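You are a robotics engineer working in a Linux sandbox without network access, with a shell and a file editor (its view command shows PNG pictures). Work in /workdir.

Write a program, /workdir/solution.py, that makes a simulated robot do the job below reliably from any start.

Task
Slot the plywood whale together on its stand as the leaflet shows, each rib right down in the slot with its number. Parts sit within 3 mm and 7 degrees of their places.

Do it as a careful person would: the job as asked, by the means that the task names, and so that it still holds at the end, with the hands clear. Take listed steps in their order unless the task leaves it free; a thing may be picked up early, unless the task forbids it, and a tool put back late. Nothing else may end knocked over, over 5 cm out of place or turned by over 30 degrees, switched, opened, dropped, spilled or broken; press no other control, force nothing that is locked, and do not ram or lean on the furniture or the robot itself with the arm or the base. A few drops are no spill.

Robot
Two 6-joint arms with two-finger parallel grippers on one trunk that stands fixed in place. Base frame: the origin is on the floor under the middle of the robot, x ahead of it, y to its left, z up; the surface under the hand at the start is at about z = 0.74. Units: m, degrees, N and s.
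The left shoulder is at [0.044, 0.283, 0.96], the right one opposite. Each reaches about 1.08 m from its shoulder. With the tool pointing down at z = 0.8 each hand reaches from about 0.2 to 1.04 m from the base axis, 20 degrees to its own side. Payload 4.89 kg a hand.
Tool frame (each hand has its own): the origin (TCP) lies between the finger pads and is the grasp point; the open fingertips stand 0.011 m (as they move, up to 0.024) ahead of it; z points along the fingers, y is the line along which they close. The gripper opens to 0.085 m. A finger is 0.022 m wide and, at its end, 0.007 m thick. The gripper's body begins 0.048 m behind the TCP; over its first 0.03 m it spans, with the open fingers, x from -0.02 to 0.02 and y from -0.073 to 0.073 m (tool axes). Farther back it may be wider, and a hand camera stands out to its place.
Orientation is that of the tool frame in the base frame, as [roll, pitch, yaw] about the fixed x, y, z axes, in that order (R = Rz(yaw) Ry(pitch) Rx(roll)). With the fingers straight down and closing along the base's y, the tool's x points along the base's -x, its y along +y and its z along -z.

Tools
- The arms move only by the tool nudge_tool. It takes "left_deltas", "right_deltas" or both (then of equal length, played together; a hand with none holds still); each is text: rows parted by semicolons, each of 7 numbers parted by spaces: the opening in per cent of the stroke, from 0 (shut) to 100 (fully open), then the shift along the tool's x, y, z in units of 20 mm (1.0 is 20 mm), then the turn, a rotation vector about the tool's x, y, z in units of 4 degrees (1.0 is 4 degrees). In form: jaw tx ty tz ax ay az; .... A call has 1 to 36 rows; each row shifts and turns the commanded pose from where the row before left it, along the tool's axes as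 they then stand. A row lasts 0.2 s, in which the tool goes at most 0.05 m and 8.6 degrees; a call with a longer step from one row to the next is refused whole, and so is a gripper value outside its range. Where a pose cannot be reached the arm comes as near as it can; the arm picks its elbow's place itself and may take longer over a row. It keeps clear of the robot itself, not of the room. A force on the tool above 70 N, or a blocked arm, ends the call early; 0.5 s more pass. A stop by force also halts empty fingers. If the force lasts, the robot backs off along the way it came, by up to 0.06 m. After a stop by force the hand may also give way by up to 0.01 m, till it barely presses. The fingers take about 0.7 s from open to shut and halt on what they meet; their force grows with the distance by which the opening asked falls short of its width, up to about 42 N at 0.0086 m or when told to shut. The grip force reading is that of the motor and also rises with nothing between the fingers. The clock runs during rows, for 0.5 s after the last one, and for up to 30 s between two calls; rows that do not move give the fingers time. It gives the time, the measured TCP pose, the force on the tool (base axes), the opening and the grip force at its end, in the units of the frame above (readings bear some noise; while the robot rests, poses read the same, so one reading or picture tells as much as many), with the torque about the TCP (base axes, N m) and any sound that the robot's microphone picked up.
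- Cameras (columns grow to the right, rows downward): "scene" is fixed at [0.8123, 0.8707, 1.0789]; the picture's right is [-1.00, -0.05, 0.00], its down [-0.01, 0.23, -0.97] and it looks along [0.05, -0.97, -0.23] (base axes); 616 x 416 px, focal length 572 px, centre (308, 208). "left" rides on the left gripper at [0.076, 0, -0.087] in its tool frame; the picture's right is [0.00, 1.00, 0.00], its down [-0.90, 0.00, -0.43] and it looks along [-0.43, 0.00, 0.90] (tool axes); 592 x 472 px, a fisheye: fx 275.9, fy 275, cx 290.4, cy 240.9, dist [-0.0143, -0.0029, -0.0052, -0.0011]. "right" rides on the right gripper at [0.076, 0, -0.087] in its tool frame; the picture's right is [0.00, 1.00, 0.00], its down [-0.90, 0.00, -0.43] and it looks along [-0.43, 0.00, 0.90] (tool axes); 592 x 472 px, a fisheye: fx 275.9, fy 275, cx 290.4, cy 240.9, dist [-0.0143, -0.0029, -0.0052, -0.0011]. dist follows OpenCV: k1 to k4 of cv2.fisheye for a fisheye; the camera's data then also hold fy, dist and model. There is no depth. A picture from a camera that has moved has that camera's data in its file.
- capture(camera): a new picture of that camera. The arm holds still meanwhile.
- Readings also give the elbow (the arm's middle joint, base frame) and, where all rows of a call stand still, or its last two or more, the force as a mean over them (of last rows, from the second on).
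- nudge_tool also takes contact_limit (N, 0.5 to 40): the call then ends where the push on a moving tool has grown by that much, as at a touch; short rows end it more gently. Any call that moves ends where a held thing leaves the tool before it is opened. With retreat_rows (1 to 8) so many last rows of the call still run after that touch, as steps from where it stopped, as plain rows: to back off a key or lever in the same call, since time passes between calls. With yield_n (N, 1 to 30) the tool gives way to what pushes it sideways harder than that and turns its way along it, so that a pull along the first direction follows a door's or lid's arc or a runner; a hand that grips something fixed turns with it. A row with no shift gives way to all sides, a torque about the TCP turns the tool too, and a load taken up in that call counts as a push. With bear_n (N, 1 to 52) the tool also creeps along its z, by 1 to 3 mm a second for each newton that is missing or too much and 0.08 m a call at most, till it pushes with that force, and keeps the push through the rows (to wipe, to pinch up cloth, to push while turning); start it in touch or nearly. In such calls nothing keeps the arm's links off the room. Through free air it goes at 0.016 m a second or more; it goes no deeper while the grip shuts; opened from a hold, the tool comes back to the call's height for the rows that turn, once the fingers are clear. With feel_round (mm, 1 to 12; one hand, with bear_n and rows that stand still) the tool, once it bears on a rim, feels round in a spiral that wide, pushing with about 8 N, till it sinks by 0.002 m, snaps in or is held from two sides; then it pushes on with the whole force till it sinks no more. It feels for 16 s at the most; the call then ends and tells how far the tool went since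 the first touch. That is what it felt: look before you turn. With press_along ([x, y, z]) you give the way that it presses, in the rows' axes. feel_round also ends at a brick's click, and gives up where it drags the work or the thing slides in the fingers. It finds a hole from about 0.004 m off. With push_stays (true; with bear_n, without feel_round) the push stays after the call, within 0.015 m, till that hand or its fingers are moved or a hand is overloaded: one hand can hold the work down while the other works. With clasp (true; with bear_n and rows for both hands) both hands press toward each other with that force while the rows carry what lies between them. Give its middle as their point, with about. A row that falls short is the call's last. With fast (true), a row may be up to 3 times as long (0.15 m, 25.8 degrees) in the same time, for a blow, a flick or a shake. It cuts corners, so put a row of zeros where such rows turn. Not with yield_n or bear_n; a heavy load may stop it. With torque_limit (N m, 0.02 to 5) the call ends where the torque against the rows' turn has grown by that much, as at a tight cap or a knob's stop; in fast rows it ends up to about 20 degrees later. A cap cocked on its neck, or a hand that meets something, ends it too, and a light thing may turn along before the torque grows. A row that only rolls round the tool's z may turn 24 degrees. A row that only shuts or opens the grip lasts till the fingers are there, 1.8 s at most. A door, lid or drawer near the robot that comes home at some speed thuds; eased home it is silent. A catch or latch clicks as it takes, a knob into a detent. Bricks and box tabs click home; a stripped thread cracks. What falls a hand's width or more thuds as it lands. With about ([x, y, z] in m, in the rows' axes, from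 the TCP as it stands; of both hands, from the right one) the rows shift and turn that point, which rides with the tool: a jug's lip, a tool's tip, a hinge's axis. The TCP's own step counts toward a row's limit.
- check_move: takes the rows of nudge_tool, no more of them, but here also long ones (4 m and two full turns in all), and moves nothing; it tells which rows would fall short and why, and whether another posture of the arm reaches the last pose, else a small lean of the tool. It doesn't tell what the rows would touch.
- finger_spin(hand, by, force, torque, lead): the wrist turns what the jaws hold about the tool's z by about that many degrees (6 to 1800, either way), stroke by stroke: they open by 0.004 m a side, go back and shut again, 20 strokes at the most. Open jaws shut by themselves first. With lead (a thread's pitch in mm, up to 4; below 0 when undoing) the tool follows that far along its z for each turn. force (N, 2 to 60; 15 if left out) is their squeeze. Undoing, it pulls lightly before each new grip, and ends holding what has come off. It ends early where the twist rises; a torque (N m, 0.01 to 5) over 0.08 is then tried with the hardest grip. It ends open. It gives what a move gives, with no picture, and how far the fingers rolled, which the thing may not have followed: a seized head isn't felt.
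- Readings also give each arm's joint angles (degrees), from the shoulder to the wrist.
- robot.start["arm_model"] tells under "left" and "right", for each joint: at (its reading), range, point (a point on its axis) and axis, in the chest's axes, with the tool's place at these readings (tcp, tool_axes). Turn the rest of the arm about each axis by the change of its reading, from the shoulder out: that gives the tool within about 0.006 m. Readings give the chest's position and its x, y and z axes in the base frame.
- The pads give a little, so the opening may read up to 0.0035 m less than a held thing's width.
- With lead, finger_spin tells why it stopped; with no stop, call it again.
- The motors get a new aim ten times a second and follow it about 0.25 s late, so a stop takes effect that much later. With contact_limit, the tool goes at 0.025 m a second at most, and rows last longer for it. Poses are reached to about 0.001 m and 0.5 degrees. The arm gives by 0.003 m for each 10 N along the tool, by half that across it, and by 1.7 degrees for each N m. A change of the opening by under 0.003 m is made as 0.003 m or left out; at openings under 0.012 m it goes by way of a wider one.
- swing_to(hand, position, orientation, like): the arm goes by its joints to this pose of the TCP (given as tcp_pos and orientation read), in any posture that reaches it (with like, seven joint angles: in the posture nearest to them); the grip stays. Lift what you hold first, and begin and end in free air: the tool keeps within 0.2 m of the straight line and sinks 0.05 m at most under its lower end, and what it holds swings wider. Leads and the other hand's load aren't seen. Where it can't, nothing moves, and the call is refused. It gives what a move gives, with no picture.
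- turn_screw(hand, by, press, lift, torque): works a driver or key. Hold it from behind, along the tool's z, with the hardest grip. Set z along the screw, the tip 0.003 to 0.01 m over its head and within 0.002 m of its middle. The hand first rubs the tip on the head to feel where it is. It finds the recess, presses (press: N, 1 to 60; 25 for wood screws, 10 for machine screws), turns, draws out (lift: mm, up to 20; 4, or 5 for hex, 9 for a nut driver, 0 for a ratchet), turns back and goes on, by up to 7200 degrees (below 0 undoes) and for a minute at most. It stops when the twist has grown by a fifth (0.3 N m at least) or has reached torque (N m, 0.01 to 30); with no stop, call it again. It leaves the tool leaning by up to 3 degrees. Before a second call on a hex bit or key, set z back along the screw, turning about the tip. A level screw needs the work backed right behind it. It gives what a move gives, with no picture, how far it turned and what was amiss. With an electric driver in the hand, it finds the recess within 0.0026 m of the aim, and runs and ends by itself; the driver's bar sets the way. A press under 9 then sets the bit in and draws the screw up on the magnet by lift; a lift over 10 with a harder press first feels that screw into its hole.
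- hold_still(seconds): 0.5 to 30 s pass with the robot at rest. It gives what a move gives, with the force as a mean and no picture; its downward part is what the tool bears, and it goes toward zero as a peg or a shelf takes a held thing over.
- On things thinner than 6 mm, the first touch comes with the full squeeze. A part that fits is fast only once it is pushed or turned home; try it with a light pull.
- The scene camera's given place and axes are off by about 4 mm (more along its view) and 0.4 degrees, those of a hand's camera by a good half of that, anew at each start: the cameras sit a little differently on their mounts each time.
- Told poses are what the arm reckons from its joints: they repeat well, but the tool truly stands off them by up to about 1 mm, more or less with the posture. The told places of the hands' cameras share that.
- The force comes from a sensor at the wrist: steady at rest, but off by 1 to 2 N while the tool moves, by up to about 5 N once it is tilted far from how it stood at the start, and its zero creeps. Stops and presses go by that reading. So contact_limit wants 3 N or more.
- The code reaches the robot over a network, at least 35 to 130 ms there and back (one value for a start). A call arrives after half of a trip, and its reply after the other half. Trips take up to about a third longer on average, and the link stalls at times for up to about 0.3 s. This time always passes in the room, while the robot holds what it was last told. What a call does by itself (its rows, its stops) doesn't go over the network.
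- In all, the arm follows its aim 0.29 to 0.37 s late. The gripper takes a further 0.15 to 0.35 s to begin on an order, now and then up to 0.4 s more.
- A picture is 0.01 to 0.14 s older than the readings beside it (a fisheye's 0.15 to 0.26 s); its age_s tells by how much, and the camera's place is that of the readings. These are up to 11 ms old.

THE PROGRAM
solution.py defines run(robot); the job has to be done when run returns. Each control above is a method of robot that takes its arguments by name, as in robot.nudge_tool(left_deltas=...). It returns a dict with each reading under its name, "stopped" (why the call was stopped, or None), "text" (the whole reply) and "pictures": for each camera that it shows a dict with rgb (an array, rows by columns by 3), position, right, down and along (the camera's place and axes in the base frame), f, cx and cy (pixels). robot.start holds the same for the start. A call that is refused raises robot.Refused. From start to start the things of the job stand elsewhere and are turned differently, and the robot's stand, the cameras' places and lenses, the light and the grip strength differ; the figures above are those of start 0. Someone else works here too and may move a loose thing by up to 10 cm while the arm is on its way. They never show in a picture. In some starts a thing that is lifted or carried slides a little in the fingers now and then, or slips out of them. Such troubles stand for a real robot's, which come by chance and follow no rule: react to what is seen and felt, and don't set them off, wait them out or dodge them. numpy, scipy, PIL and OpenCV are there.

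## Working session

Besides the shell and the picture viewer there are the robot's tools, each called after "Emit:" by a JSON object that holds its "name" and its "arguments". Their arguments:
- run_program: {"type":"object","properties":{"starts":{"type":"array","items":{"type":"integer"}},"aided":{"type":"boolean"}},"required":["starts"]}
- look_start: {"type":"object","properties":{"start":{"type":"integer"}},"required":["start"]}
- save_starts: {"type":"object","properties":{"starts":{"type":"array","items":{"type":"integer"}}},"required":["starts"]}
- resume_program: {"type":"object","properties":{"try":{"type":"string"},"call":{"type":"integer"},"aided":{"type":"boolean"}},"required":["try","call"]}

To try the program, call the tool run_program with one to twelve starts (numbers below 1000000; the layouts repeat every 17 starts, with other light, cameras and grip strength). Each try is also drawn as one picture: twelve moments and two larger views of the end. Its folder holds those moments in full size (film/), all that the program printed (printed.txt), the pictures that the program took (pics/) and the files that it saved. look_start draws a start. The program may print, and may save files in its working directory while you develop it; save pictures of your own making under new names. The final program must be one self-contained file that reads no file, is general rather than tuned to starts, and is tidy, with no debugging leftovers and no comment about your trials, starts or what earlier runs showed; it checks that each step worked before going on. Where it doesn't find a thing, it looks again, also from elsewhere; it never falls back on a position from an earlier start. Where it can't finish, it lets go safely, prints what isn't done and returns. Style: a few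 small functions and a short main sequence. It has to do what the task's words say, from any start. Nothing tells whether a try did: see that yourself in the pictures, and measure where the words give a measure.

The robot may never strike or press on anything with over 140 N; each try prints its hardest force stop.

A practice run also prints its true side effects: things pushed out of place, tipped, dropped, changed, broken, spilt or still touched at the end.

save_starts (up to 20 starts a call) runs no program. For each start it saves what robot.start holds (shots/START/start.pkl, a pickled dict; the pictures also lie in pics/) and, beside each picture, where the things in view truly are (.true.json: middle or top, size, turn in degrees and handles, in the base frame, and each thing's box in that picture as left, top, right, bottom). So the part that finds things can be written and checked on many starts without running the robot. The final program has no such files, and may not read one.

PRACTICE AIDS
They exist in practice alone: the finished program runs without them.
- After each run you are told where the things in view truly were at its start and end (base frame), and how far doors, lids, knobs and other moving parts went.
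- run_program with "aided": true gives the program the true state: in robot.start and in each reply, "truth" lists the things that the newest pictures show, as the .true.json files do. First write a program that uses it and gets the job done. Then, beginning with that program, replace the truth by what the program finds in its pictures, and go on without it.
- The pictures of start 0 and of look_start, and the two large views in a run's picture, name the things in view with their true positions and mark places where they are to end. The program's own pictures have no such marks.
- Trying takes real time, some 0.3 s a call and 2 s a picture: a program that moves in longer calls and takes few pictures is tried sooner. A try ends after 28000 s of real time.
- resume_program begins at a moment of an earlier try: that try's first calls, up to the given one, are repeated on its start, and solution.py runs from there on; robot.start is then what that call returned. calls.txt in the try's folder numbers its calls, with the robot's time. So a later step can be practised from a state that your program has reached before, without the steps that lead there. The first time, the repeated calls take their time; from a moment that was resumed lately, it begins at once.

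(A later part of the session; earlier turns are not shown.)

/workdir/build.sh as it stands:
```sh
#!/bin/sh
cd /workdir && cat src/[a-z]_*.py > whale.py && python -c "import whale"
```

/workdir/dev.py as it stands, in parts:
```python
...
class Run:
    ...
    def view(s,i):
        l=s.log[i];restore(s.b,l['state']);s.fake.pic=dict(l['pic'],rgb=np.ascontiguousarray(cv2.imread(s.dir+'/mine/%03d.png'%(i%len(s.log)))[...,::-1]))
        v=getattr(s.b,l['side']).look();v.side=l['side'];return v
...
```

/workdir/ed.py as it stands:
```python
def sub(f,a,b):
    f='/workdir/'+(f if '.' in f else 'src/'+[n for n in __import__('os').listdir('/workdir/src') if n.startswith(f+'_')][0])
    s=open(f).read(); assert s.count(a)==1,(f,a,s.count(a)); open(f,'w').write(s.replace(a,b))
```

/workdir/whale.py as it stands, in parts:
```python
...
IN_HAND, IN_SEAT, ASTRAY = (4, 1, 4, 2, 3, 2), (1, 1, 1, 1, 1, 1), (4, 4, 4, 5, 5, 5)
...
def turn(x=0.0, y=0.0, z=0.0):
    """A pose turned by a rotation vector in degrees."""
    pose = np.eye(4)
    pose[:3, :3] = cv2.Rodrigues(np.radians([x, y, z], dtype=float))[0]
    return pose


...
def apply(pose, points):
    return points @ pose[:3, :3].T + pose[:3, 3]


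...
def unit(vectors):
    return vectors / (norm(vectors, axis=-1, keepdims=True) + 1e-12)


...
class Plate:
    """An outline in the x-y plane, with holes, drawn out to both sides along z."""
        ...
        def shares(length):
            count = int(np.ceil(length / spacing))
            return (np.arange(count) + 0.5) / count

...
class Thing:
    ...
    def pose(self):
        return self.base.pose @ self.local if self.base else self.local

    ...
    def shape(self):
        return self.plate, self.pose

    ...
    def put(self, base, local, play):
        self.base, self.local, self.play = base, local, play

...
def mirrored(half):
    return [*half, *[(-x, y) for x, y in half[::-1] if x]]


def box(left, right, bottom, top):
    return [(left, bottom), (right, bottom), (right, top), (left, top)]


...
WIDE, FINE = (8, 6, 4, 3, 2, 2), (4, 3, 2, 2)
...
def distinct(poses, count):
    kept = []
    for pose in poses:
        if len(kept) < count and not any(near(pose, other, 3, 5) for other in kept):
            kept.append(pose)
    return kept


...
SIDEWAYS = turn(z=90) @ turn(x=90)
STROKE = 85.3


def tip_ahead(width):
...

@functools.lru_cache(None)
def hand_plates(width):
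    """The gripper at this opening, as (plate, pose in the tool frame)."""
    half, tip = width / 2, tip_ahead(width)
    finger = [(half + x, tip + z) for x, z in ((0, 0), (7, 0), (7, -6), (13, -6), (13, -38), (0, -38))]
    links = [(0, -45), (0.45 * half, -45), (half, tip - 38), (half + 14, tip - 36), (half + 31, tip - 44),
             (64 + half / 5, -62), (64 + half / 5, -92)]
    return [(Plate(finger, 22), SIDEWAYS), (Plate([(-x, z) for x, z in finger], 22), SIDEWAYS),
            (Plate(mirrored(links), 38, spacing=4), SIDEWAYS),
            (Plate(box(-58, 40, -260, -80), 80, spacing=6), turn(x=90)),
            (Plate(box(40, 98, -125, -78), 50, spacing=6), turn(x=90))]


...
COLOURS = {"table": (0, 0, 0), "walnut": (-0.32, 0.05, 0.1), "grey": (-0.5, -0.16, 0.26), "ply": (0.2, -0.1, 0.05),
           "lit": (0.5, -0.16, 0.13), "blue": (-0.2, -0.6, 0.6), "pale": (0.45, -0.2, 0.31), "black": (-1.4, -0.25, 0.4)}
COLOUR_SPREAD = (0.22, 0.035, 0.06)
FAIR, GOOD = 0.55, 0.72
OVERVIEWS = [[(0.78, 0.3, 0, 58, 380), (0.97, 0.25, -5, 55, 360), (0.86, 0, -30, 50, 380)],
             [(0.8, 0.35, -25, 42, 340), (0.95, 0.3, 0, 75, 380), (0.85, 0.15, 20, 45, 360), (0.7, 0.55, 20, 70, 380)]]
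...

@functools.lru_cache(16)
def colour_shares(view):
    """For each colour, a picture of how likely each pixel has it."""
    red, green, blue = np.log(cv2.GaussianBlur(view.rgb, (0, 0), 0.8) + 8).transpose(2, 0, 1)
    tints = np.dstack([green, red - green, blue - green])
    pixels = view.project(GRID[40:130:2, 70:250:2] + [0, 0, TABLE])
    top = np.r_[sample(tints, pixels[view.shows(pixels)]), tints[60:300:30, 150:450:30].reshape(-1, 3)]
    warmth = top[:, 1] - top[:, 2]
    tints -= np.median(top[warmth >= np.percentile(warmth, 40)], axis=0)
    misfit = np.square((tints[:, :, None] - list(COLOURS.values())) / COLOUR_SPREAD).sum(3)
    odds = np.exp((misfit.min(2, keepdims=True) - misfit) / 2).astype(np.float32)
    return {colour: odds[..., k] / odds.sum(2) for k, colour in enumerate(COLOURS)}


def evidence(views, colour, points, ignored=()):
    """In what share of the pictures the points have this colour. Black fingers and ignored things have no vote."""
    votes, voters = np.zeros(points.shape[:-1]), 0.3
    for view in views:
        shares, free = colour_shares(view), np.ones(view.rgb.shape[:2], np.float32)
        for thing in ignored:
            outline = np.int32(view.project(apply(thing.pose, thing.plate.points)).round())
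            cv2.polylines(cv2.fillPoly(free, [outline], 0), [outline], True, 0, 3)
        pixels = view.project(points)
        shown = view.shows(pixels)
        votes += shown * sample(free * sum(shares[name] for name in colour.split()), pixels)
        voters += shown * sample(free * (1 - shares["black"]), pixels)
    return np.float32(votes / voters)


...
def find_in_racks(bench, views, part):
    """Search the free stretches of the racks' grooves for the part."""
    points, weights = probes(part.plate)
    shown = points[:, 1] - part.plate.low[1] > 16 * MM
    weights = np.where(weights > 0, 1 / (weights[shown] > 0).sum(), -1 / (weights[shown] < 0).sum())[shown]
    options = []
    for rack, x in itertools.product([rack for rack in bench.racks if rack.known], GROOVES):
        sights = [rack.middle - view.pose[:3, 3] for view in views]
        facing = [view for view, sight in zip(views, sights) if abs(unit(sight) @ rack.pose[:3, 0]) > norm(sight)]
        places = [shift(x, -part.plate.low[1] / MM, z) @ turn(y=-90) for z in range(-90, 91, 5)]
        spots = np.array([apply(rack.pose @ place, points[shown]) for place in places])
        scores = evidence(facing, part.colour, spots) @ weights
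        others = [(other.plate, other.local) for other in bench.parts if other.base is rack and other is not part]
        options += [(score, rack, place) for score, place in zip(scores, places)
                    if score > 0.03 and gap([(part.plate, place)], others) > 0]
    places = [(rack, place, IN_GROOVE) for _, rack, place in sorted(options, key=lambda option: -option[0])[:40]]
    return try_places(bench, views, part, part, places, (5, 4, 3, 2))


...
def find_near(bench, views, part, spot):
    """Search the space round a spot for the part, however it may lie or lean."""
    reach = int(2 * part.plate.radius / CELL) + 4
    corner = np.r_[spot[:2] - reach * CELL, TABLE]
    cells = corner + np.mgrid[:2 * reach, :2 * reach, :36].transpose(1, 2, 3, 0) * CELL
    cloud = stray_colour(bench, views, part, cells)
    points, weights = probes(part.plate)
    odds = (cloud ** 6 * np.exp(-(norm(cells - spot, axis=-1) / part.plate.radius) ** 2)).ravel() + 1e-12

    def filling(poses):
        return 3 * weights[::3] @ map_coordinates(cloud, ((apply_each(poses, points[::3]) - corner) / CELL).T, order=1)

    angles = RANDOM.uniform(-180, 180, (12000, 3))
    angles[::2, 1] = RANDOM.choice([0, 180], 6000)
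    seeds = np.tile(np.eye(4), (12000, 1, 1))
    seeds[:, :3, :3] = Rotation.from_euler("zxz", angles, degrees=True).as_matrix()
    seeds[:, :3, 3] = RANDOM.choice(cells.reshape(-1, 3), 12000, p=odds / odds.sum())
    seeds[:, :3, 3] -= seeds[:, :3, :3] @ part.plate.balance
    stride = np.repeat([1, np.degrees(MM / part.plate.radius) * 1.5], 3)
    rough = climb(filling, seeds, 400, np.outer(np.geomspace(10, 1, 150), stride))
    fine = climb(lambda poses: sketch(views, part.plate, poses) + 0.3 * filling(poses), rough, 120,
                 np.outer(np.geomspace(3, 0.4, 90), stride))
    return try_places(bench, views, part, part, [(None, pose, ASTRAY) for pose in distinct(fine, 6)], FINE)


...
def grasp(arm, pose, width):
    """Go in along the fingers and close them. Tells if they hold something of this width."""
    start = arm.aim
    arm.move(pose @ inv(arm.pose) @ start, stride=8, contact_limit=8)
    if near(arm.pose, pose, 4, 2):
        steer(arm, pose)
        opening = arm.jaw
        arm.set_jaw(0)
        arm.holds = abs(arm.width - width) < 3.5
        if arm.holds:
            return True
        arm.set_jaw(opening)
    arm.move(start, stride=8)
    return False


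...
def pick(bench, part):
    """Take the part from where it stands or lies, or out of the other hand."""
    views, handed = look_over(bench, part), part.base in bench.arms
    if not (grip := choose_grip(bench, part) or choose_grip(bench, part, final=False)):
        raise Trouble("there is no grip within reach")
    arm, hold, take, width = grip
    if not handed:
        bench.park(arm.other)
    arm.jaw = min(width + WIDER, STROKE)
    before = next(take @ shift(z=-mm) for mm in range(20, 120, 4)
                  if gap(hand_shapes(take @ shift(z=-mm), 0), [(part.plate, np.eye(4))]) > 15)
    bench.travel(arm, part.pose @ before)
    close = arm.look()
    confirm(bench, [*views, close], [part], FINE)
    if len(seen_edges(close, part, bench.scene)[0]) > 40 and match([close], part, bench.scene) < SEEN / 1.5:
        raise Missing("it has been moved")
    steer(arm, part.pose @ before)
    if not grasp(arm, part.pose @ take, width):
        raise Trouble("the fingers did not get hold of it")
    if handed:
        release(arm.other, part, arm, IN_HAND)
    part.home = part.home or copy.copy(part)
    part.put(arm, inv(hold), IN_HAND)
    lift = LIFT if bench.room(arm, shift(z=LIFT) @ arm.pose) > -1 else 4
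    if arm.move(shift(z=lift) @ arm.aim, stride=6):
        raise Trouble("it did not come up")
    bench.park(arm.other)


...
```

View /workdir/v/a.png

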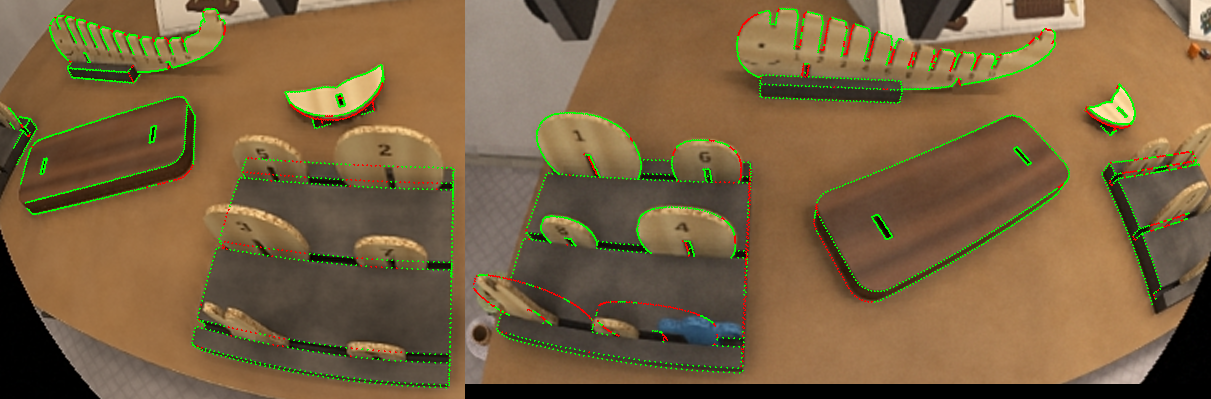

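```bash
cd /workdir && grep -h "GRASP ok" runs/045_*/dev.txt | cut -c1-50 | tr '\n' ';'; cat > e5.py <<'E'
from ed import sub
sub('e','''        sights = [rack.middle - view.pose[:3, 3] for view in views]
        facing = [view for view, sight in zip(views, sights) if abs(unit(sight) @ rack.pose[:3, 0]) > norm(sight)]
''','''        eyes = apply(inv(rack.pose), np.array([view.pose[:3, 3] for view in views]))
        facing = [views[k] for k in np.argsort(-abs(eyes[:, 0]) / norm(eyes, axis=1) ** 3)[:3]]
''')
sub('e','''places, (5, 4, 3, 2))''','''places, (5, 4, 3, 2), SURE)''')
sub('e','''for pose in distinct(fine, 6)], FINE)''','''for pose in distinct(fine, 6)], FINE, SURE)''')
sub('e','FAIR, GOOD = 0.55, 0.72','FAIR, SURE, GOOD = 0.55, 0.64, 0.72')
sub('e','[[(0.78, 0.3, 0, 58, 380),','[[(0.77, 0.3, 0, 50, 370),')
sub('e','''@functools.lru_cache(16)
def colour_shares(view):
    """For each colour, a picture of how likely each pixel has it."""''','''@functools.lru_cache(24)
def colour_shares(view):
    """For each colour, a picture of how likely each pixel has it, in per cent."""''')
sub('e','''    misfit = np.square((tints[:, :, None] - list(COLOURS.values())) / COLOUR_SPREAD).sum(3)
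    odds = np.exp((misfit.min(2, keepdims=True) - misfit) / 2).astype(np.float32)
    return {colour: odds[..., k] / odds.sum(2) for k, colour in enumerate(COLOURS)}''','''    misfit = np.array([np.square((tints - tint) / COLOUR_SPREAD).sum(2) for tint in COLOURS.values()], np.float32)
    odds = np.exp((misfit.min(0) - misfit) / 2)
    return dict(zip(COLOURS, np.uint8(100 * odds / odds.sum(0) + 0.5)))''')
sub('e','''np.ones(view.rgb.shape[:2], np.float32)''','''np.full(view.rgb.shape[:2], 0.01, np.float32)''')
sub('e','(1 - shares["black"])','(100 - shares["black"])')
sub('c','''@functools.lru_cache(None)
def hand_plates(width):''','''@functools.lru_cache(16)
def hand_plates(width):''')
sub('c','''            (Plate(mirrored(links), 38, spacing=4), SIDEWAYS),
            (Plate(box(-58, 40, -260, -80), 80, spacing=6), turn(x=90)),
            (Plate(box(40, 98, -125, -78), 50, spacing=6), turn(x=90))]''','''            (Plate(mirrored(links), 38, spacing=4), SIDEWAYS), (PALM, turn(x=90)), (CAMERA, turn(x=90))]''')
sub('c','''STROKE = 85.3
''','''STROKE = 85.3
PALM, CAMERA = Plate(box(-58, 40, -260, -80), 80, spacing=6), Plate(box(40, 98, -125, -78), 50, spacing=6)
''')
sub('g','''abs(arm.width - width) < 3.5''','''abs(arm.width - width) < 3.5 + width / 10''')
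sub('g','''    part.put(arm, inv(hold), IN_HAND)''','''    part.put(arm, inv(hold), IN_HAND if abs(arm.width - width) < 3 else ASTRAY)''')
E
python e5.py && ./build.sh && L=$(ls -d runs/038_* runs/042_* runs/045_* | cut -c6-) && A=$(echo $L | cut -d' ' -f1-11) && B=$(echo $L | cut -d' ' -f12-) && (timeout 570 python t12.py $A > o1.txt 2>&1 & timeout 570 python t12.py $B > o2.txt 2>&1; wait); echo; cat o1.txt o2.txt
```

```text
  GRASP ok #432 want 41.2 got 40.7 off -0.1 0.4 -0;  GRASP ok #445 want 46.1 got 46.3 off -0.3 -0.2 -;  GRASP ok #448 want 46.1 got 46.0 off 0.3 -0.2 -0;  GRASP ok #460 want 46.1 got 46.0 off 0.2 0.0 -0.;  GRASP ok #442 want 41.9 got 41.5 off 0.4 -0.5 -0;  GRASP ok #455 want 46.1 got 46.4 off -0.3 -0.2 -;  GRASP ok #436 want 46.1 got 46.4 off 0.3 -0.2 -0;  GRASP ok #438 want 46.1 got 46.1 off -0.0 0.2 -0;  GRASP ok #346 want 60.5 got 61.6 off -0.2 -0.8 0;  GRASP ok #441 want 42.5 got 40.5 off -0.3 0.3 0.;  GRASP ok #457 want 46.1 got 46.3 off 0.0 -0.5 -0;  GRASP ok #474 want 55.8 got 56.0 off -0.2 0.3 -0;  GRASP ok #558 want 42.1 got 40.6 off -0.2 0.7 -0;  GRASP ok #571 want 46.1 got 46.4 off 0.0 0.1 0.5;
038_start100 [] worst match 0.77
038_start101 [] worst match 0.75
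038_start102 [] worst match 0.65
038_start103 [] worst match 0.70
038_start105 [('rib 7', 'missing', ''), ('rib 9', 'missing', '')] worst match 0.73
042_start113 [] worst match 0.73
045_start114 [] worst match 0.76
045_start115 [] worst match 0.67
045_start116 [('rib 8', '714', '0.67'), ('rib 9', '658', '0.68'), ('rib 10', 'missing', '')] worst match 0.67
045_start117 [] worst match 0.79
045_start118 [] worst match 0.73
```

```bash
cd /workdir && ls && wc -l src/*.py && cat build.sh && cat t12.py && cat full.py
```

```text
__pycache__
ang.py
ba.py
body.py
build.sh
cal4.pkl
cal_008.pkl
cal_011.pkl
cal_s18.pkl
cal_s19.pkl
cal_s20.pkl
cal_s21.pkl
cal_s22.pkl
cal_s23.pkl
cal_s24.pkl
cal_s25.pkl
col.py
core.py
det.py
dev.py
drop.py
e1.py
e2.py
e3.py
e4.py
e5.py
ed.py
ev.py
fit.py
full.py
fx.py
kin.py
leaf.py
m.py
models.py
mot.py
o1.txt
o2.txt
old
ov.py
ov2.py
pics
reach.py
reach2.py
rect.py
ref.py
rep.py
res.py
rig.py
runs
shape.py
shape2.py
shots
slides.py
solution.py
spine.pkl
src
start0
t1.py
t10.py
t11.py
t12.py
t2.py
t3.py
t4.py
t5.py
t6.py
t7.py
t8.py
t9.py
top.py
tr.py
v
whale.py
  280 src/a_geom.py
  154 src/b_vision.py
  138 src/c_arm.py
  117 src/d_bench.py
  232 src/e_find.py
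  134 src/f_grip.py
  457 src/g_job.py
 1512 total
#!/bin/sh
cd /workdir && cat src/[a-z]_*.py > whale.py && python -c "import whale"
"""replay of the first survey on recorded pictures"""
from dev import *
def replay(n,verbose=False):
    R=Run(n);V=[]
    for i in range(12): V.append(R.view(i))
    b=Bench(R.fake)
    for v in V: v.camera=getattr(b,v.side).camera;v.local=MOUNT.copy()
    sets=[V[:6],V[6:]]
    def lr(*a):
        if not sets: raise Trouble('more')
        out=sets.pop(0)
        for v in out: v.local=v.camera.local.copy()
        return out
    W.look_round=lr
    try: W.survey(b)
    except Trouble as e: pass
    t=Bench(R.fake);from_truth(t,truth_of(int(R.dir.split('start')[-1])))
    bad=[(p.name,'%.0f'%(min(norm(p.middle-q.middle) for q in t.parts if q.name.split()[0]==p.name.split()[0] and (q.name==p.name or 'post' in q.name))*1e3) if p.known else 'missing','%.2f'%match(V,p,b.scene) if p.known else '') for p in b.parts]
    print(n,[x for x in bad if verbose or x[1]=='missing' or int(x[1])>4],'worst match %.2f'%min(match(V,p,b.scene) for p in b.parts if p.known),flush=True)
    return b,V
if __name__=='__main__':
    for n in sys.argv[1:]:
        b,V=replay(n,len(sys.argv)==2)
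        if len(sys.argv)==2:
            for r in b.racks: print(show(r.pose),match(V,r,b.scene))
            print([offset(MOUNT,a.camera.local) for a in b.arms])
            sheet([draw(v,b.scene,b.scene,k=1.6,pad=10) for v in (V[0],V[3])],Wd=1900)
import sys; sys.path.insert(0,'/workdir')
import dev,whale
def run(robot):
    dev.logged(); whale.run(dev.Proxy(robot))
```

```bash
cd /workdir && cat src/a_*.py src/b_*.py src/c_*.py
```

```text
"""Slot the plywood whale together on its stand.

Every thing is modelled as a flat outline with a thickness. The hand cameras find the things by colour and
then fit these models to the edges in their pictures. One hand carries a part over its place, both cameras
measure part and place together, and the part is lowered by feel. Poses are 4 x 4 matrices in metres;
outlines and small steps are in millimetres and degrees.
"""
import collections
import contextlib
import copy
import functools
import itertools

import cv2
import numpy as np
from numpy.linalg import inv, norm
from scipy.ndimage import gaussian_filter, gaussian_filter1d, map_coordinates
from scipy.spatial.transform import Rotation

MM = 1e-3
TABLE = 0.74
ON_TABLE, IN_GROOVE = (6, 6, 0.1, 0.01, 0.01, 3), (0.2, 0.3, 3, 0.6, 0.3, 1)
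IN_HOLDER, IN_CRADLE = (0.3, 1, 3, 1, 0.3, 1), (2, 0.1, 2, 0.1, 2, 0.1)
IN_HAND, IN_SEAT, ASTRAY = (4, 1, 4, 2, 3, 2), (1, 1, 1, 1, 1, 1), (4, 4, 4, 5, 5, 5)
OF_MOUNT, OF_VIEW = (3, 3, 3, 0.4, 0.4, 0.4), (0.4, 0.4, 0.4, 0.08, 0.08, 0.08)
RANDOM = np.random.default_rng(0)


class Trouble(Exception):
    """A step did not work out."""


class Missing(Trouble):
    """A thing is not where it was thought to be."""


class Dropped(Missing):
    """A part has left the fingers."""


# ---------------------------------------------------------------- poses

def shift(x=0.0, y=0.0, z=0.0):
    """A pose shifted by millimetres."""
    pose = np.eye(4)
    pose[:3, 3] = x * MM, y * MM, z * MM
    return pose


def turn(x=0.0, y=0.0, z=0.0):
    """A pose turned by a rotation vector in degrees."""
    pose = np.eye(4)
    pose[:3, :3] = cv2.Rodrigues(np.radians([x, y, z], dtype=float))[0]
    return pose


def nudged(poses, steps):
    """One or many poses shifted and turned about their own origins, by steps in the outer axes."""
    poses = poses + np.zeros((*steps.shape[:-1], 4, 4))
    poses[..., :3, :3] = Rotation.from_rotvec(steps[..., 3:], degrees=True).as_matrix() @ poses[..., :3, :3]
    poses[..., :3, 3] += steps[..., :3] * MM
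    return poses


def about(point, pose):
    """The same turn about another point."""
    return shift(*point / MM) @ pose @ shift(*-point / MM)


def offset(start, goal):
    """The step from one pose to another, in the axes of the first."""
    pose = inv(start) @ goal
    return np.r_[pose[:3, 3] / MM, Rotation.from_matrix(pose[:3, :3]).as_rotvec(degrees=True)]


def near(pose, other, distance, angle):
    step = offset(pose, other)
    return norm(step[:3]) < distance and norm(step[3:]) < angle


def apply(pose, points):
    return points @ pose[:3, :3].T + pose[:3, 3]


def apply_each(poses, points):
    return points @ poses[:, :3, :3].swapaxes(1, 2) + poses[:, None, :3, 3]


def unit(vectors):
    return vectors / (norm(vectors, axis=-1, keepdims=True) + 1e-12)


def heading(direction):
    return np.degrees(np.arctan2(direction[1], direction[0]))


# ---------------------------------------------------------------- shapes

class Plate:
    """An outline in the x-y plane, with holes, drawn out to both sides along z."""

    CELL, RIM = 0.25 * MM, 40 * MM

    def __init__(self, outline, thick=6.0, holes=(), creases=False, spacing=2.0):
        loops = [np.array(loop, float) * MM for loop in (outline, *holes)]
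        self.half = thick * MM / 2
        self.low, self.high = np.r_[loops[0].min(0), -self.half], np.r_[loops[0].max(0), self.half]
        self.centre, self.radius = (self.low + self.high) / 2, norm(self.high - self.low) / 2
        self.corner = self.low[:2] - self.RIM
        mask = np.zeros(((self.high - self.low + 2 * self.RIM)[1::-1] / self.CELL).astype(int), np.uint8)
        cv2.fillPoly(mask, [np.int32((loop - self.corner) / self.CELL * 16) for loop in loops], 1, shift=4)
        self.field = (cv2.distanceTransform(1 - mask, cv2.DIST_L2, 5)
                      - cv2.distanceTransform(mask, cv2.DIST_L2, 5)) * self.CELL
        self.balance = np.r_[np.argwhere(mask).mean(0)[::-1] * self.CELL + self.corner, 0]
        rows = list(self.edges(loops[0], 1, creases, spacing * MM))
        rows += [row for loop in loops[1:] for row in self.edges(loop, -1, True, MM)]
        self.points, self.along, self.face_a, self.face_b, self.crease = map(np.array, zip(*rows))

    def edges(self, loop, sense, creases, spacing):
        """Edge points: place, direction, the two faces' normals, and if the edge shows between those faces."""
        z = np.array([0, 0, 1.0])
        loop = np.c_[loop, np.zeros(len(loop))]
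        sides = np.roll(loop, -1, 0) - loop
        outward = np.cross(unit(sides), z) * sense * np.sign(np.cross(loop, sides)[:, 2].sum())

        def shares(length):
            count = int(np.ceil(length / spacing))
            return (np.arange(count) + 0.5) / count

        for k, (corner, side) in enumerate(zip(loop, sides)):
            for share, face in itertools.product(shares(norm(side)), (z, -z)):
                yield corner + share * side + face * self.half, unit(side), face, outward[k], creases
            if outward[k - 1] @ side < 0:
                sharp = creases and outward[k - 1] @ outward[k] < 0.5
                for share in shares(2 * self.half):
                    yield corner + z * self.half * (2 * share - 1), z, outward[k - 1], outward[k], sharp

    def showing(self, sight, up, rows=slice(None)):
        """Which edge points stand out, seen along these lines: the silhouette, creases, and a face that is turned up."""
        a, b = (sight * self.face_a[rows]).sum(-1), (sight * self.face_b[rows]).sum(-1)
        marked = self.crease[rows] | (up[..., 2:] * self.face_a[rows, 2] > 0.8)
        return (a * b < 0) | (marked & (a > 0) & (b > 0))

    def flat_distance(self, points):
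        """How far points lie outside the outline; below zero inside it."""
        cells = ((points[..., :2] - self.corner) / self.CELL + 0.5).astype(int)
        rows, columns = self.field.shape
        return self.field[cells[..., 1].clip(0, rows - 1), cells[..., 0].clip(0, columns - 1)]

    def distance(self, points):
        flat, deep = self.flat_distance(points), abs(points[..., 2]) - self.half
        return np.where((flat > 0) & (deep > 0), np.hypot(flat, deep), np.maximum(flat, deep))

    def hit(self, eye, rays):
        """How far each ray goes till it enters the plate; infinite if it misses."""
        ends = (np.array([self.low, self.high])[:, None] - eye) / (rays + 1e-12)
        enter, leave = np.maximum(ends.min(0).max(1), 30 * MM), ends.max(0).min(1)
        depth = np.full(len(rays), np.inf)
        through = np.flatnonzero(leave > enter)
        if len(through):
            steps = enter[through, None] + (leave - enter)[through, None] * np.linspace(0.001, 0.999, 32)
            inside = self.flat_distance(eye + steps[..., None] * rays[through, None]) < 0
            depth[through] = np.where(inside, steps, np.inf).min(1)
        return depth


def gap(shapes, others):
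    """The least distance in mm, up to 40, between two lists of (plate, pose)."""
    least = Plate.RIM
    for (a, pose_a), (b, pose_b) in itertools.product(shapes, others):
        if norm(apply(pose_a, a.centre) - apply(pose_b, b.centre)) - a.radius - b.radius < least:
            relative = inv(pose_a) @ pose_b
            least = min(least, a.distance(apply(relative, b.points)).min(),
                        b.distance(apply(inv(relative), a.points)).min())
    return least / MM


def clearance(shapes, others):
    """The same, with the table top counted among the others."""
    return min(gap(shapes, others), *((apply(pose, plate.points)[:, 2].min() - TABLE) / MM for plate, pose in shapes))


class Thing:
    """Something that rides on its base, as a rib does on a rack, a hand or the spine.

    Its play tells how far it may be off its local pose, along and about the axes of the base. Its rest is
    how it lies on the table, its seat is where it belongs in the whale, and its home is where it was laid out.
    """

    def __init__(self, name, plate=None, base=None, local=None, colour="ply lit", rest=shift(z=3)):
        self.name, self.plate, self.base, self.local, self.play = name, plate, base, local, ON_TABLE
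        self.colour, self.rest, self.seat, self.home, self.last_seen = colour, rest, None, None, None

    @property
    def known(self):
        return self.local is not None and (self.base is None or self.base.known)

    @property
    def pose(self):
        return self.base.pose @ self.local if self.base else self.local

    @property
    def shape(self):
        return self.plate, self.pose

    @property
    def middle(self):
        return apply(self.pose, self.plate.centre)

    def rides_on(self, other):
        return self is other or bool(self.base and self.base.rides_on(other))

    def put(self, base, local, play):
        self.base, self.local, self.play = base, local, play

    def forget(self):
        self.last_seen, self.local = self.middle if self.known else self.last_seen, None


# ---------------------------------------------------------------- the kit's outlines

def mirrored(half):
    return [*half, *[(-x, y) for x, y in half[::-1] if x]]


def box(left, right, bottom, top):
    return [(left, bottom), (right, bottom), (right, top), (left, top)]


def slot(x, end, first, second):
    """A slot for 6 mm ply with a chamfered mouth, whose lips lie at the heights first and second."""
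    way = np.sign(first - end)
    neck = way * min(way * first, way * second) - way * 4.8
    return [(x + way * dx, y) for dx, y in
            ((5.1, first), (3.15, neck), (3.15, end), (-3.15, end), (-3.15, neck), (-5.1, second))]


def rib_outline(width, height):
    """The origin is the end of the slot."""
    angles = np.radians(np.arange(-90, 91, 6))
    xs = width / 2 * np.cos(angles).clip(1e-9) ** 0.84
    ys = height * (0.535 * np.sign(angles) * abs(np.sin(angles)) ** 0.84 - 0.035)
    bottom = -height / 2
    return mirrored([(3.15, 0), (3.15, bottom + 4.5), (5.2, bottom), (max(np.interp(bottom, ys, xs), 5.5), bottom),
                     *[(x, y) for x, y in zip(xs[:-1], ys) if y > bottom + 0.3 and x > 6], (0, -bottom)])


def stand_outline():
    angles = np.radians(np.arange(0, 91, 15))
    corner = np.c_[115 + 20 * np.cos(angles), 32 + 20 * np.sin(angles)]
    return np.r_[corner, corner[::-1] * [-1, 1], -corner, corner[::-1] * [1, -1]]


def grooved(half_width, grooves):
    """The section of a rack; the origin is on the floor of the grooves."""
    cuts = [(x + dx, y) for x in grooves[::-1] for dx, y in ((3.3, 14), (3.3, 0), (-3.3, 0), (-3.3, 14))]
    return [(-half_width, -6), (half_width, -6), (half_width, 14), *cuts, (-half_width, 14)]


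RIB_SIZES = [(96, 94), (89, 90), (81.5, 85), (74, 78), (67, 71), (60, 64), (53, 58), (46, 51), (39, 44), (32, 37)]
# The spine's slots from the head on, the spout's first: place, end, and the heights of the two lips.
SLOTS = [(-131.5, 44.0, 64.0, 61.0), (-103.6, 18.0, 63.5, 64.7), (-77.5, 16.4, 59.2, 60.8), (-51.5, 13.6, 54.1, 56.0),
         (-25.5, 10.6, 48.1, 50.4), (0.5, 8.2, 42.1, 44.4), (26.5, 6.9, 37.6, 39.1), (52.5, 7.2, 34.7, 35.6),
         (78.5, 9.8, 34.3, 34.6), (104.5, 14.4, 35.7, 35.3), (130.5, 20.8, 38.9, 37.9)]
POST_AT, NOTCH_HEIGHT, TENON_AT = 91, 58, (186.5, 68.6)
SPINE = [(-168.4, 19.4), (-167.1, 4.8), (-163.1, -7.6), (-154.1, -18.8), (-144.9, -24.6), (-130.4, -27.6),
         *slot(-POST_AT, 0, -27.6, -27.6), (-20.6, -27.5), (19, -25.3), (48.5, -21.3), (68.9, -16.8),
         *slot(POST_AT, 0, -11.9, -9), (117.4, -1.5), (138.2, 7), (156.6, 15.6), (175.6, 27.4), (188.1, 39.2),
         (197.6, 52.6), (201, 66.3), (201, 68.6), (195.5, 68.6), (195.5, 78.8), (193.5, 82.8), (179.5, 82.8),
         (177.5, 78.8), (177.5, 68.6), (171.5, 68.6), (167.9, 60.1), (162.8, 53.4), (154.5, 47.4), (144.5, 42.5),
         *[point for cut in SLOTS[::-1] for point in slot(*cut)], (-146.1, 56.9), (-155.8, 49.7), (-163.4, 39.6),
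         (-166.8, 29)]
POST = mirrored([(12, -15), (12, 0), (23, 0), (23, 5), (16, 21), (14, 66), (12, 70), (5, 70), (3.15, 65), (3.15, 57)])
SPOUT = mirrored([(3.15, 0), (3.15, -8.3), (5.3, -12.9), (11.8, -12.9), (11, 13), (11.4, 19.7), (12.4, 24.1),
                  (14.9, 26.5), (19, 27.6), (21.4, 27.1), (24.3, 24.3), (25.8, 24.2), (27.9, 27.8), (27.9, 33.1),
                  (25, 38.4), (21.1, 41.5), (18.5, 41.7), (12.3, 39.9), (10, 40.1), (7, 47), (0, 53)])
FLUKE = mirrored([(0, -21), (10, -19.8), (20, -15.7), (30, -10), (40, -1), (48, 10), (53, 20), (56, 37), (45, 32),
                  (34, 29), (20, 28), (12, 26.3), (0, 20.5)])
CRADLE = mirrored([(33, 0), (33, 14), (24, 14), (24, 4.5)])
GROOVES = (-75, 0, 75)


# ---------------------------------------------------------------- fitting outlines to pictures

WIDE, FINE = (8, 6, 4, 3, 2, 2), (4, 3, 2, 2)


class View(Thing):
    """A fisheye picture, with the pose of its camera and the shapes of the hands at that moment."""

    def __init__(self, picture, tool, camera, hands):
        super().__init__("view", None, Thing("tool", local=tool), camera.local)
        self.picture, self.camera, self.hands = picture, camera, hands
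        self.rgb = picture["rgb"].astype(np.float32)
        self.centre, self.focal = np.array([picture["cx"], picture["cy"]]), np.array([picture["f"], picture["fy"]])

    def project(self, points):
        own = apply(inv(self.pose), points)
        across = np.hypot(own[..., 0], own[..., 1]) + 1e-12
        angle = np.minimum(np.arctan2(across, own[..., 2]), 1.35)
        scale = angle * np.polyval([*self.picture["dist"][::-1], 1], angle ** 2) / across
        return own[..., :2] * scale[..., None] * self.focal + self.centre

    def shows(self, pixels):
        inside = (pixels > 5) & (pixels < np.array(self.rgb.shape[1::-1]) - 6)
        return inside.all(-1) & (norm(pixels - self.centre, axis=-1) < 278)


def sample(image, pixels):
    """An image's values at pixel places; zero outside it."""
    flat = pixels.reshape(-1, 2).astype(np.float32)
    padded = np.resize(flat, (len(flat) // 1024 + 1, 1024, 2))
    values = cv2.remap(image, padded, None, cv2.INTER_LINEAR).reshape(-1, *image.shape[2:])
    return values[:len(flat)].reshape(*pixels.shape[:-1], *image.shape[2:])


def hidden(eye, points, shapes, slack):
    """Which points lie more than slack behind any of the shapes."""
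    rays, reach = unit(points - eye), norm(points - eye, axis=1)
    covered = np.zeros(len(points), bool)
    for plate, pose in shapes:
        covered |= plate.hit(apply(inv(pose), eye), rays @ pose[:3, :3]) < reach - slack
    return covered


def seen_edges(view, thing, scene):
    """The thing's edge points that show: places, pixels, normals in the picture, and pixels per metre along those."""
    plate, pose, eye = thing.plate, thing.pose, view.pose[:3, 3]
    sight = unit(apply(inv(pose), eye) - plate.points)
    chosen = plate.showing(sight, pose[2, :3]) & (abs((sight * plate.along).sum(1)) < 0.95)
    points, along = apply(pose, plate.points[chosen]), plate.along[chosen] @ pose[:3, :3].T
    across = unit(np.cross(along, points - eye))
    across *= np.sign((across @ pose[:3, :3] * (plate.face_a + plate.face_b)[chosen]).sum(1))[:, None]
    pixels = view.project(points)
    others = view.hands + [other.shape for other in scene if other is not thing]
    margin = across * norm(points - eye, axis=1)[:, None] * 0.008
    good = view.shows(pixels) & ~hidden(eye, points + 0.5 * MM * across, [thing.shape] + others, 1.5 * MM)
    for side in (margin, -margin):
        good[good] = ~hidden(eye, (points + side)[good], others, 5 * MM)
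    points, pixels, along, across = points[good], pixels[good], along[good], across[good]
    normals = unit(view.project(points + along * 1e-5) - pixels)[:, ::-1] * [1, -1]
    slopes = ((view.project(points[:, None] + np.eye(3) * 1e-5) - pixels[:, None]) * normals[:, None]).sum(2) / 1e-5
    outward = np.sign((slopes * across).sum(1))[:, None]
    return points, pixels, normals * outward, slopes * outward


def edge_offsets(view, pixels, normals, span):
    """For each edge point the likeliest edge within span: its offset in pixels and a weight for its strength."""
    steps = np.arange(-span - 2, span + 2.1, 0.5)
    tangents = normals[:, ::-1] * [1, -1]
    spots = (pixels[:, None, None] + steps[:, None, None] * normals[:, None, None]
             + np.array([-1.5, 0, 1.5])[:, None] * tangents[:, None, None])
    strength = norm(gaussian_filter1d(sample(view.rgb, spots).mean(2), 1.6, axis=1, order=1), axis=2)
    before, here, after, steps = strength[:, 3:-5], strength[:, 4:-4], strength[:, 5:-3], steps[4:-4]
    score = here * ((here >= before) & (here > after)) * np.exp(-2 * (steps / span) ** 2)
    at = np.arange(len(score)), score.argmax(1)
    fine = 0.25 * (before[at] - after[at]) / np.minimum(before[at] - 2 * here[at] + after[at], -1e-6)
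    return steps[at[1]] + fine.clip(-0.25, 0.25), (score[at] > 0) * here[at] ** 2 / (here[at] ** 2 + 4)


def levers(node, points, slopes):
    """Pixels by which edge points move for each mm and degree that the node is nudged."""
    axes = node.base.pose[:3, :3] if node.base else np.eye(3)
    return np.c_[slopes @ axes * MM, np.radians(np.cross(points - node.pose[:3, 3], slopes) @ axes)]


def fit(views, things, scene, freedoms, spans=WIDE):
    """Nudge groups of things and views, each within its spread, till the things' edges match the pictures."""
    stiffness = np.diag(1 / np.square([spread for _, spread in freedoms]).ravel())
    total = np.zeros(len(stiffness))
    for span in spans:
        rows, misses, weights = [], [], []
        for view, thing in itertools.product(views, things):
            points, pixels, normals, slopes = seen_edges(view, thing, scene)
            miss, weight = edge_offsets(view, pixels, normals, span)
            row = np.zeros((len(points), len(freedoms), 6))
            for k, (nodes, _) in enumerate(freedoms):
                for node in nodes:
                    if node is view or thing.rides_on(node):
                        row[:, k] += levers(node, points, -slopes if node is view else slopes)
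            rows.append(row.reshape(-1, len(total)))
            misses.append(miss)
            weights.append(weight)
        rows, misses, weights = map(np.concatenate, (rows, misses, weights))
        step = np.zeros(len(total))
        for _ in range(6):
            trust = 0.5 * weights / (1 + (4 * (misses - rows @ step) / span) ** 2) ** 2
            step = np.linalg.solve(rows.T * trust @ rows + stiffness, rows.T * trust @ misses - stiffness @ total)
        total += step
        for (nodes, _), share in zip(freedoms, step.reshape(-1, 6)):
            for node in nodes:
                node.local = nudged(node.local, share)


def match(views, thing, scene):
    """The share of the thing's visible edge points that lie on an edge in the pictures."""
    hits = []
    for view in views:
        _, pixels, normals, _ = seen_edges(view, thing, scene)
        miss, weight = edge_offsets(view, pixels, normals, 3)
        hits.extend(weight * (abs(miss) < 1))
    return np.sum(hits) / max(len(hits), 25)


def sketch(views, plate, poses):
    """A quick measure, for each of many poses, of how well the plate's outline lies on edges in the pictures."""
    few, total = slice(None, None, len(plate.points) // 150 | 1), 0
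    for view in views:
        sight = unit((inv(poses) @ view.pose[:, 3])[:, None, :3] - plate.points[few])
        outline = plate.showing(sight, poses[:, 2, :3], few)
        across = unit(np.cross(plate.along[few], sight)) * 1.2 * MM
        a, b = (sample(view.rgb, view.project(apply_each(poses, plate.points[few] + way * across))) for way in (1, -1))
        total += (outline * (1 - 20 / (norm(a - b, axis=2) + 20))).sum(1) / outline.sum(1)
    return total / len(views)


def climb(score, poses, count, spreads):
    """Improve the best of many poses by random steps of these spreads. Gives them back, the best first."""
    poses = poses[np.argsort(-score(poses))[:count]]
    best = score(poses)
    for spread in spreads:
        trials = nudged(poses, RANDOM.normal(size=(len(poses), 6)) * spread)
        scores = score(trials)
        better = scores > best
        poses[better], best[better] = trials[better], scores[better]
    return poses[np.argsort(-best)]


def distinct(poses, count):
    kept = []
    for pose in poses:
        if len(kept) < count and not any(near(pose, other, 3, 5) for other in kept):
            kept.append(pose)
    return kept


# ---------------------------------------------------------------- the arms

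DOWN = turn(y=180)
MOUNT = shift(75.7, 0, -87.3) @ turn(y=-25.5) @ turn(z=90)
SIDEWAYS = turn(z=90) @ turn(x=90)
STROKE = 85.3
PALM, CAMERA = Plate(box(-58, 40, -260, -80), 80, spacing=6), Plate(box(40, 98, -125, -78), 50, spacing=6)


def tip_ahead(width):
    """How far the fingertips stand ahead of the TCP at this opening."""
    return 24 - 13 * (width / STROKE) ** 2.5


@functools.lru_cache(16)
def hand_plates(width):
    """The gripper at this opening, as (plate, pose in the tool frame)."""
    half, tip = width / 2, tip_ahead(width)
    finger = [(half + x, tip + z) for x, z in ((0, 0), (7, 0), (7, -6), (13, -6), (13, -38), (0, -38))]
    links = [(0, -45), (0.45 * half, -45), (half, tip - 38), (half + 14, tip - 36), (half + 31, tip - 44),
             (64 + half / 5, -62), (64 + half / 5, -92)]
    return [(Plate(finger, 22), SIDEWAYS), (Plate([(-x, z) for x, z in finger], 22), SIDEWAYS),
            (Plate(mirrored(links), 38, spacing=4), SIDEWAYS), (PALM, turn(x=90)), (CAMERA, turn(x=90))]


def hand_shapes(pose, width):
    return [(plate, pose @ local) for plate, local in hand_plates(round(width))]


@functools.lru_cache(None)
def rod_plate(length):
    return Plate([48 * turn(z=angle)[:2, 0] for angle in range(0, 360, 30)], length, spacing=15)


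def rod(start, direction, length):
    """A link of the arm, so many mm long."""
    pose, across = np.eye(4), unit(np.cross(direction, [0.3, 0.4, 0.5]))
    pose[:3] = np.c_[across, np.cross(direction, across), direction, start + direction * length * MM / 2]
    return rod_plate(length), pose


def swing_and_yaw(pose):
    """The tool's lean from straight down as a rotation vector, and its yaw."""
    axis = np.cross([0, 0, -1], pose[:3, 2])
    swing = unit(axis) * np.degrees(np.arctan2(norm(axis), -pose[2, 2]))
    return np.r_[swing[:2], heading((turn(*-swing) @ pose @ DOWN)[:3, 0])]


def between(start, goal, stride=30.0):
    """Poses from start to goal, at most stride mm apart; the yaw never passes through the back."""
    a, b = (np.r_[pose[:3, 3] / MM, swing_and_yaw(pose)] for pose in (start, goal))
    count = int(np.ceil(max(norm((b - a)[:3]) / stride, norm((b - a)[3:]) / min(stride / 4, 7), 1e-6)))
    return [shift(*c[:3]) @ turn(*c[3:5]) @ turn(z=c[5]) @ DOWN for c in np.linspace(a, b, count + 1)[1:]]


class Arm(Thing):
    """One arm. Its pose is the measured TCP, and aim is the commanded one."""

    def __init__(self, robot, side):
        super().__init__(side)
        self.robot, self.sign = robot, 1 if side == "left" else -1
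        self.shoulder = np.array(robot.start["chest position"]) + [0.06, 0.42 * self.sign, 0]
        self.berth = shift(480, 430 * self.sign, 1040) @ DOWN
        self.camera = Thing("camera", None, self, MOUNT)
        self.read(robot.start)
        self.aim, self.jaw, self.holds, self.other = self.pose, STROKE, False, None

    def read(self, reply):
        self.local = shift(*np.divide(reply[self.name + "_tcp_pos"], MM))
        self.local[:3, :3] = Rotation.from_euler("xyz", reply[self.name + "_orientation"], degrees=True).as_matrix()
        self.force, self.width = np.array(reply[self.name + "_wrist_force"]), reply[self.name + "_width"] / MM

    def wrist(self, poses):
        """For tool poses: the way from the shoulder to the wrist, and the axes of the wrist's first two joints."""
        wrist = poses[..., :3, 3] - 0.242 * poses[..., :3, 2] - self.shoulder
        aside = np.arcsin(0.134 / np.maximum(norm(wrist[..., :2], axis=-1), 0.2))
        azimuth = np.arctan2(wrist[..., 1], wrist[..., 0]) + self.sign * aside
        normal = np.stack([-np.sin(azimuth), np.cos(azimuth), 0 * azimuth], -1)
        return wrist, normal, unit(np.cross(poses[..., :3, 2], normal))

    def shapes(self, pose, width):
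        """The hand, the wrist's housings and the forearm, with the tool at this pose."""
        wrist, normal, link = self.wrist(pose)
        end = wrist - 0.1 * link + 0.127 * self.sign * normal
        bend = np.arccos(min((norm(end) ** 2 + 0.392 ** 2 - 0.425 ** 2) / (2 * 0.392 * norm(end)), 1))
        forearm = apply(turn(*normal * np.degrees(bend)), -unit(end))
        return [*hand_shapes(pose, width), rod(self.shoulder + wrist, -link, 165),
                rod(self.shoulder + end + 0.06 * self.sign * normal, -self.sign * normal, 190),
                rod(self.shoulder + end, forearm, 390)]

    def spare_reach(self, poses):
        """How many mm the arm could stretch beyond each pose; below zero if it cannot take the pose."""
        across, ahead = poses[..., :3, 1], poses[..., :3, 2]
        wrist, normal, link = self.wrist(poses)
        stretch = norm(np.cross(wrist - 0.1 * link, normal), axis=-1)
        awkward = ((across * np.cross(link, ahead)).sum(-1) < -0.94) | (abs((ahead * normal).sum(-1)) > 0.96)
        return np.where(awkward | (stretch < 0.25), -1000, (0.817 - stretch) / MM)

    def move(self, *goals, stride=30.0, rest=0, **options):
        """Go straight through the goals. Tells why the arm stopped early, if it did."""
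        rows = []
        for goal in goals:
            if rows and near(self.aim, goal, 0.01, 0.01):
                continue
            rows += [np.zeros(6)] * (2 if rows else 0)
            for pose in between(self.aim, goal, stride):
                rows.append(offset(self.aim, pose) / [20, 20, 20, 4, 4, 4])
                self.aim = pose
        rows += [np.zeros(6)] * rest
        for first in range(0, len(rows), 36):
            text = "; ".join(" ".join(f"{value:.5f}" for value in (100 * self.jaw / STROKE, *row))
                             for row in rows[first:first + 36])
            reply = self.robot.nudge_tool(**{self.name + "_deltas": text}, **options)
            self.read(reply)
            if reply["stopped"] or not near(self.aim, self.pose, 8 + norm(self.force), 8):
                self.aim = self.pose
                if self.holds and "left the tool" in (reply["stopped"] or ""):
                    raise Dropped("it has slipped out of the fingers")
                return reply["stopped"] or "fell short"
        return None

    def set_jaw(self, width):
        self.jaw = width
        self.move(rest=1)

    def look(self):
        picture = self.robot.capture(camera=self.name)["pictures"][self.name]
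        axes, tool = np.array([picture["right"], picture["down"], picture["along"]]).T, self.pose.copy()
        tool[:3, :3] = Rotation.from_matrix(axes @ MOUNT[:3, :3].T).as_matrix()
        hands = [shape for arm in (self, self.other) for shape in hand_shapes(arm.pose, arm.width)]
        return View(picture, tool, self.camera, hands)

    def looking_at(self, point, azimuth, elevation, distance):
        """The tool pose from which the camera sees the point well clear of the fingers."""
        line = shift(*np.divide(point, MM)) @ turn(z=azimuth) @ turn(y=elevation)
        return line @ shift(x=-distance) @ turn(y=75) @ turn(z=90) @ inv(MOUNT)
```

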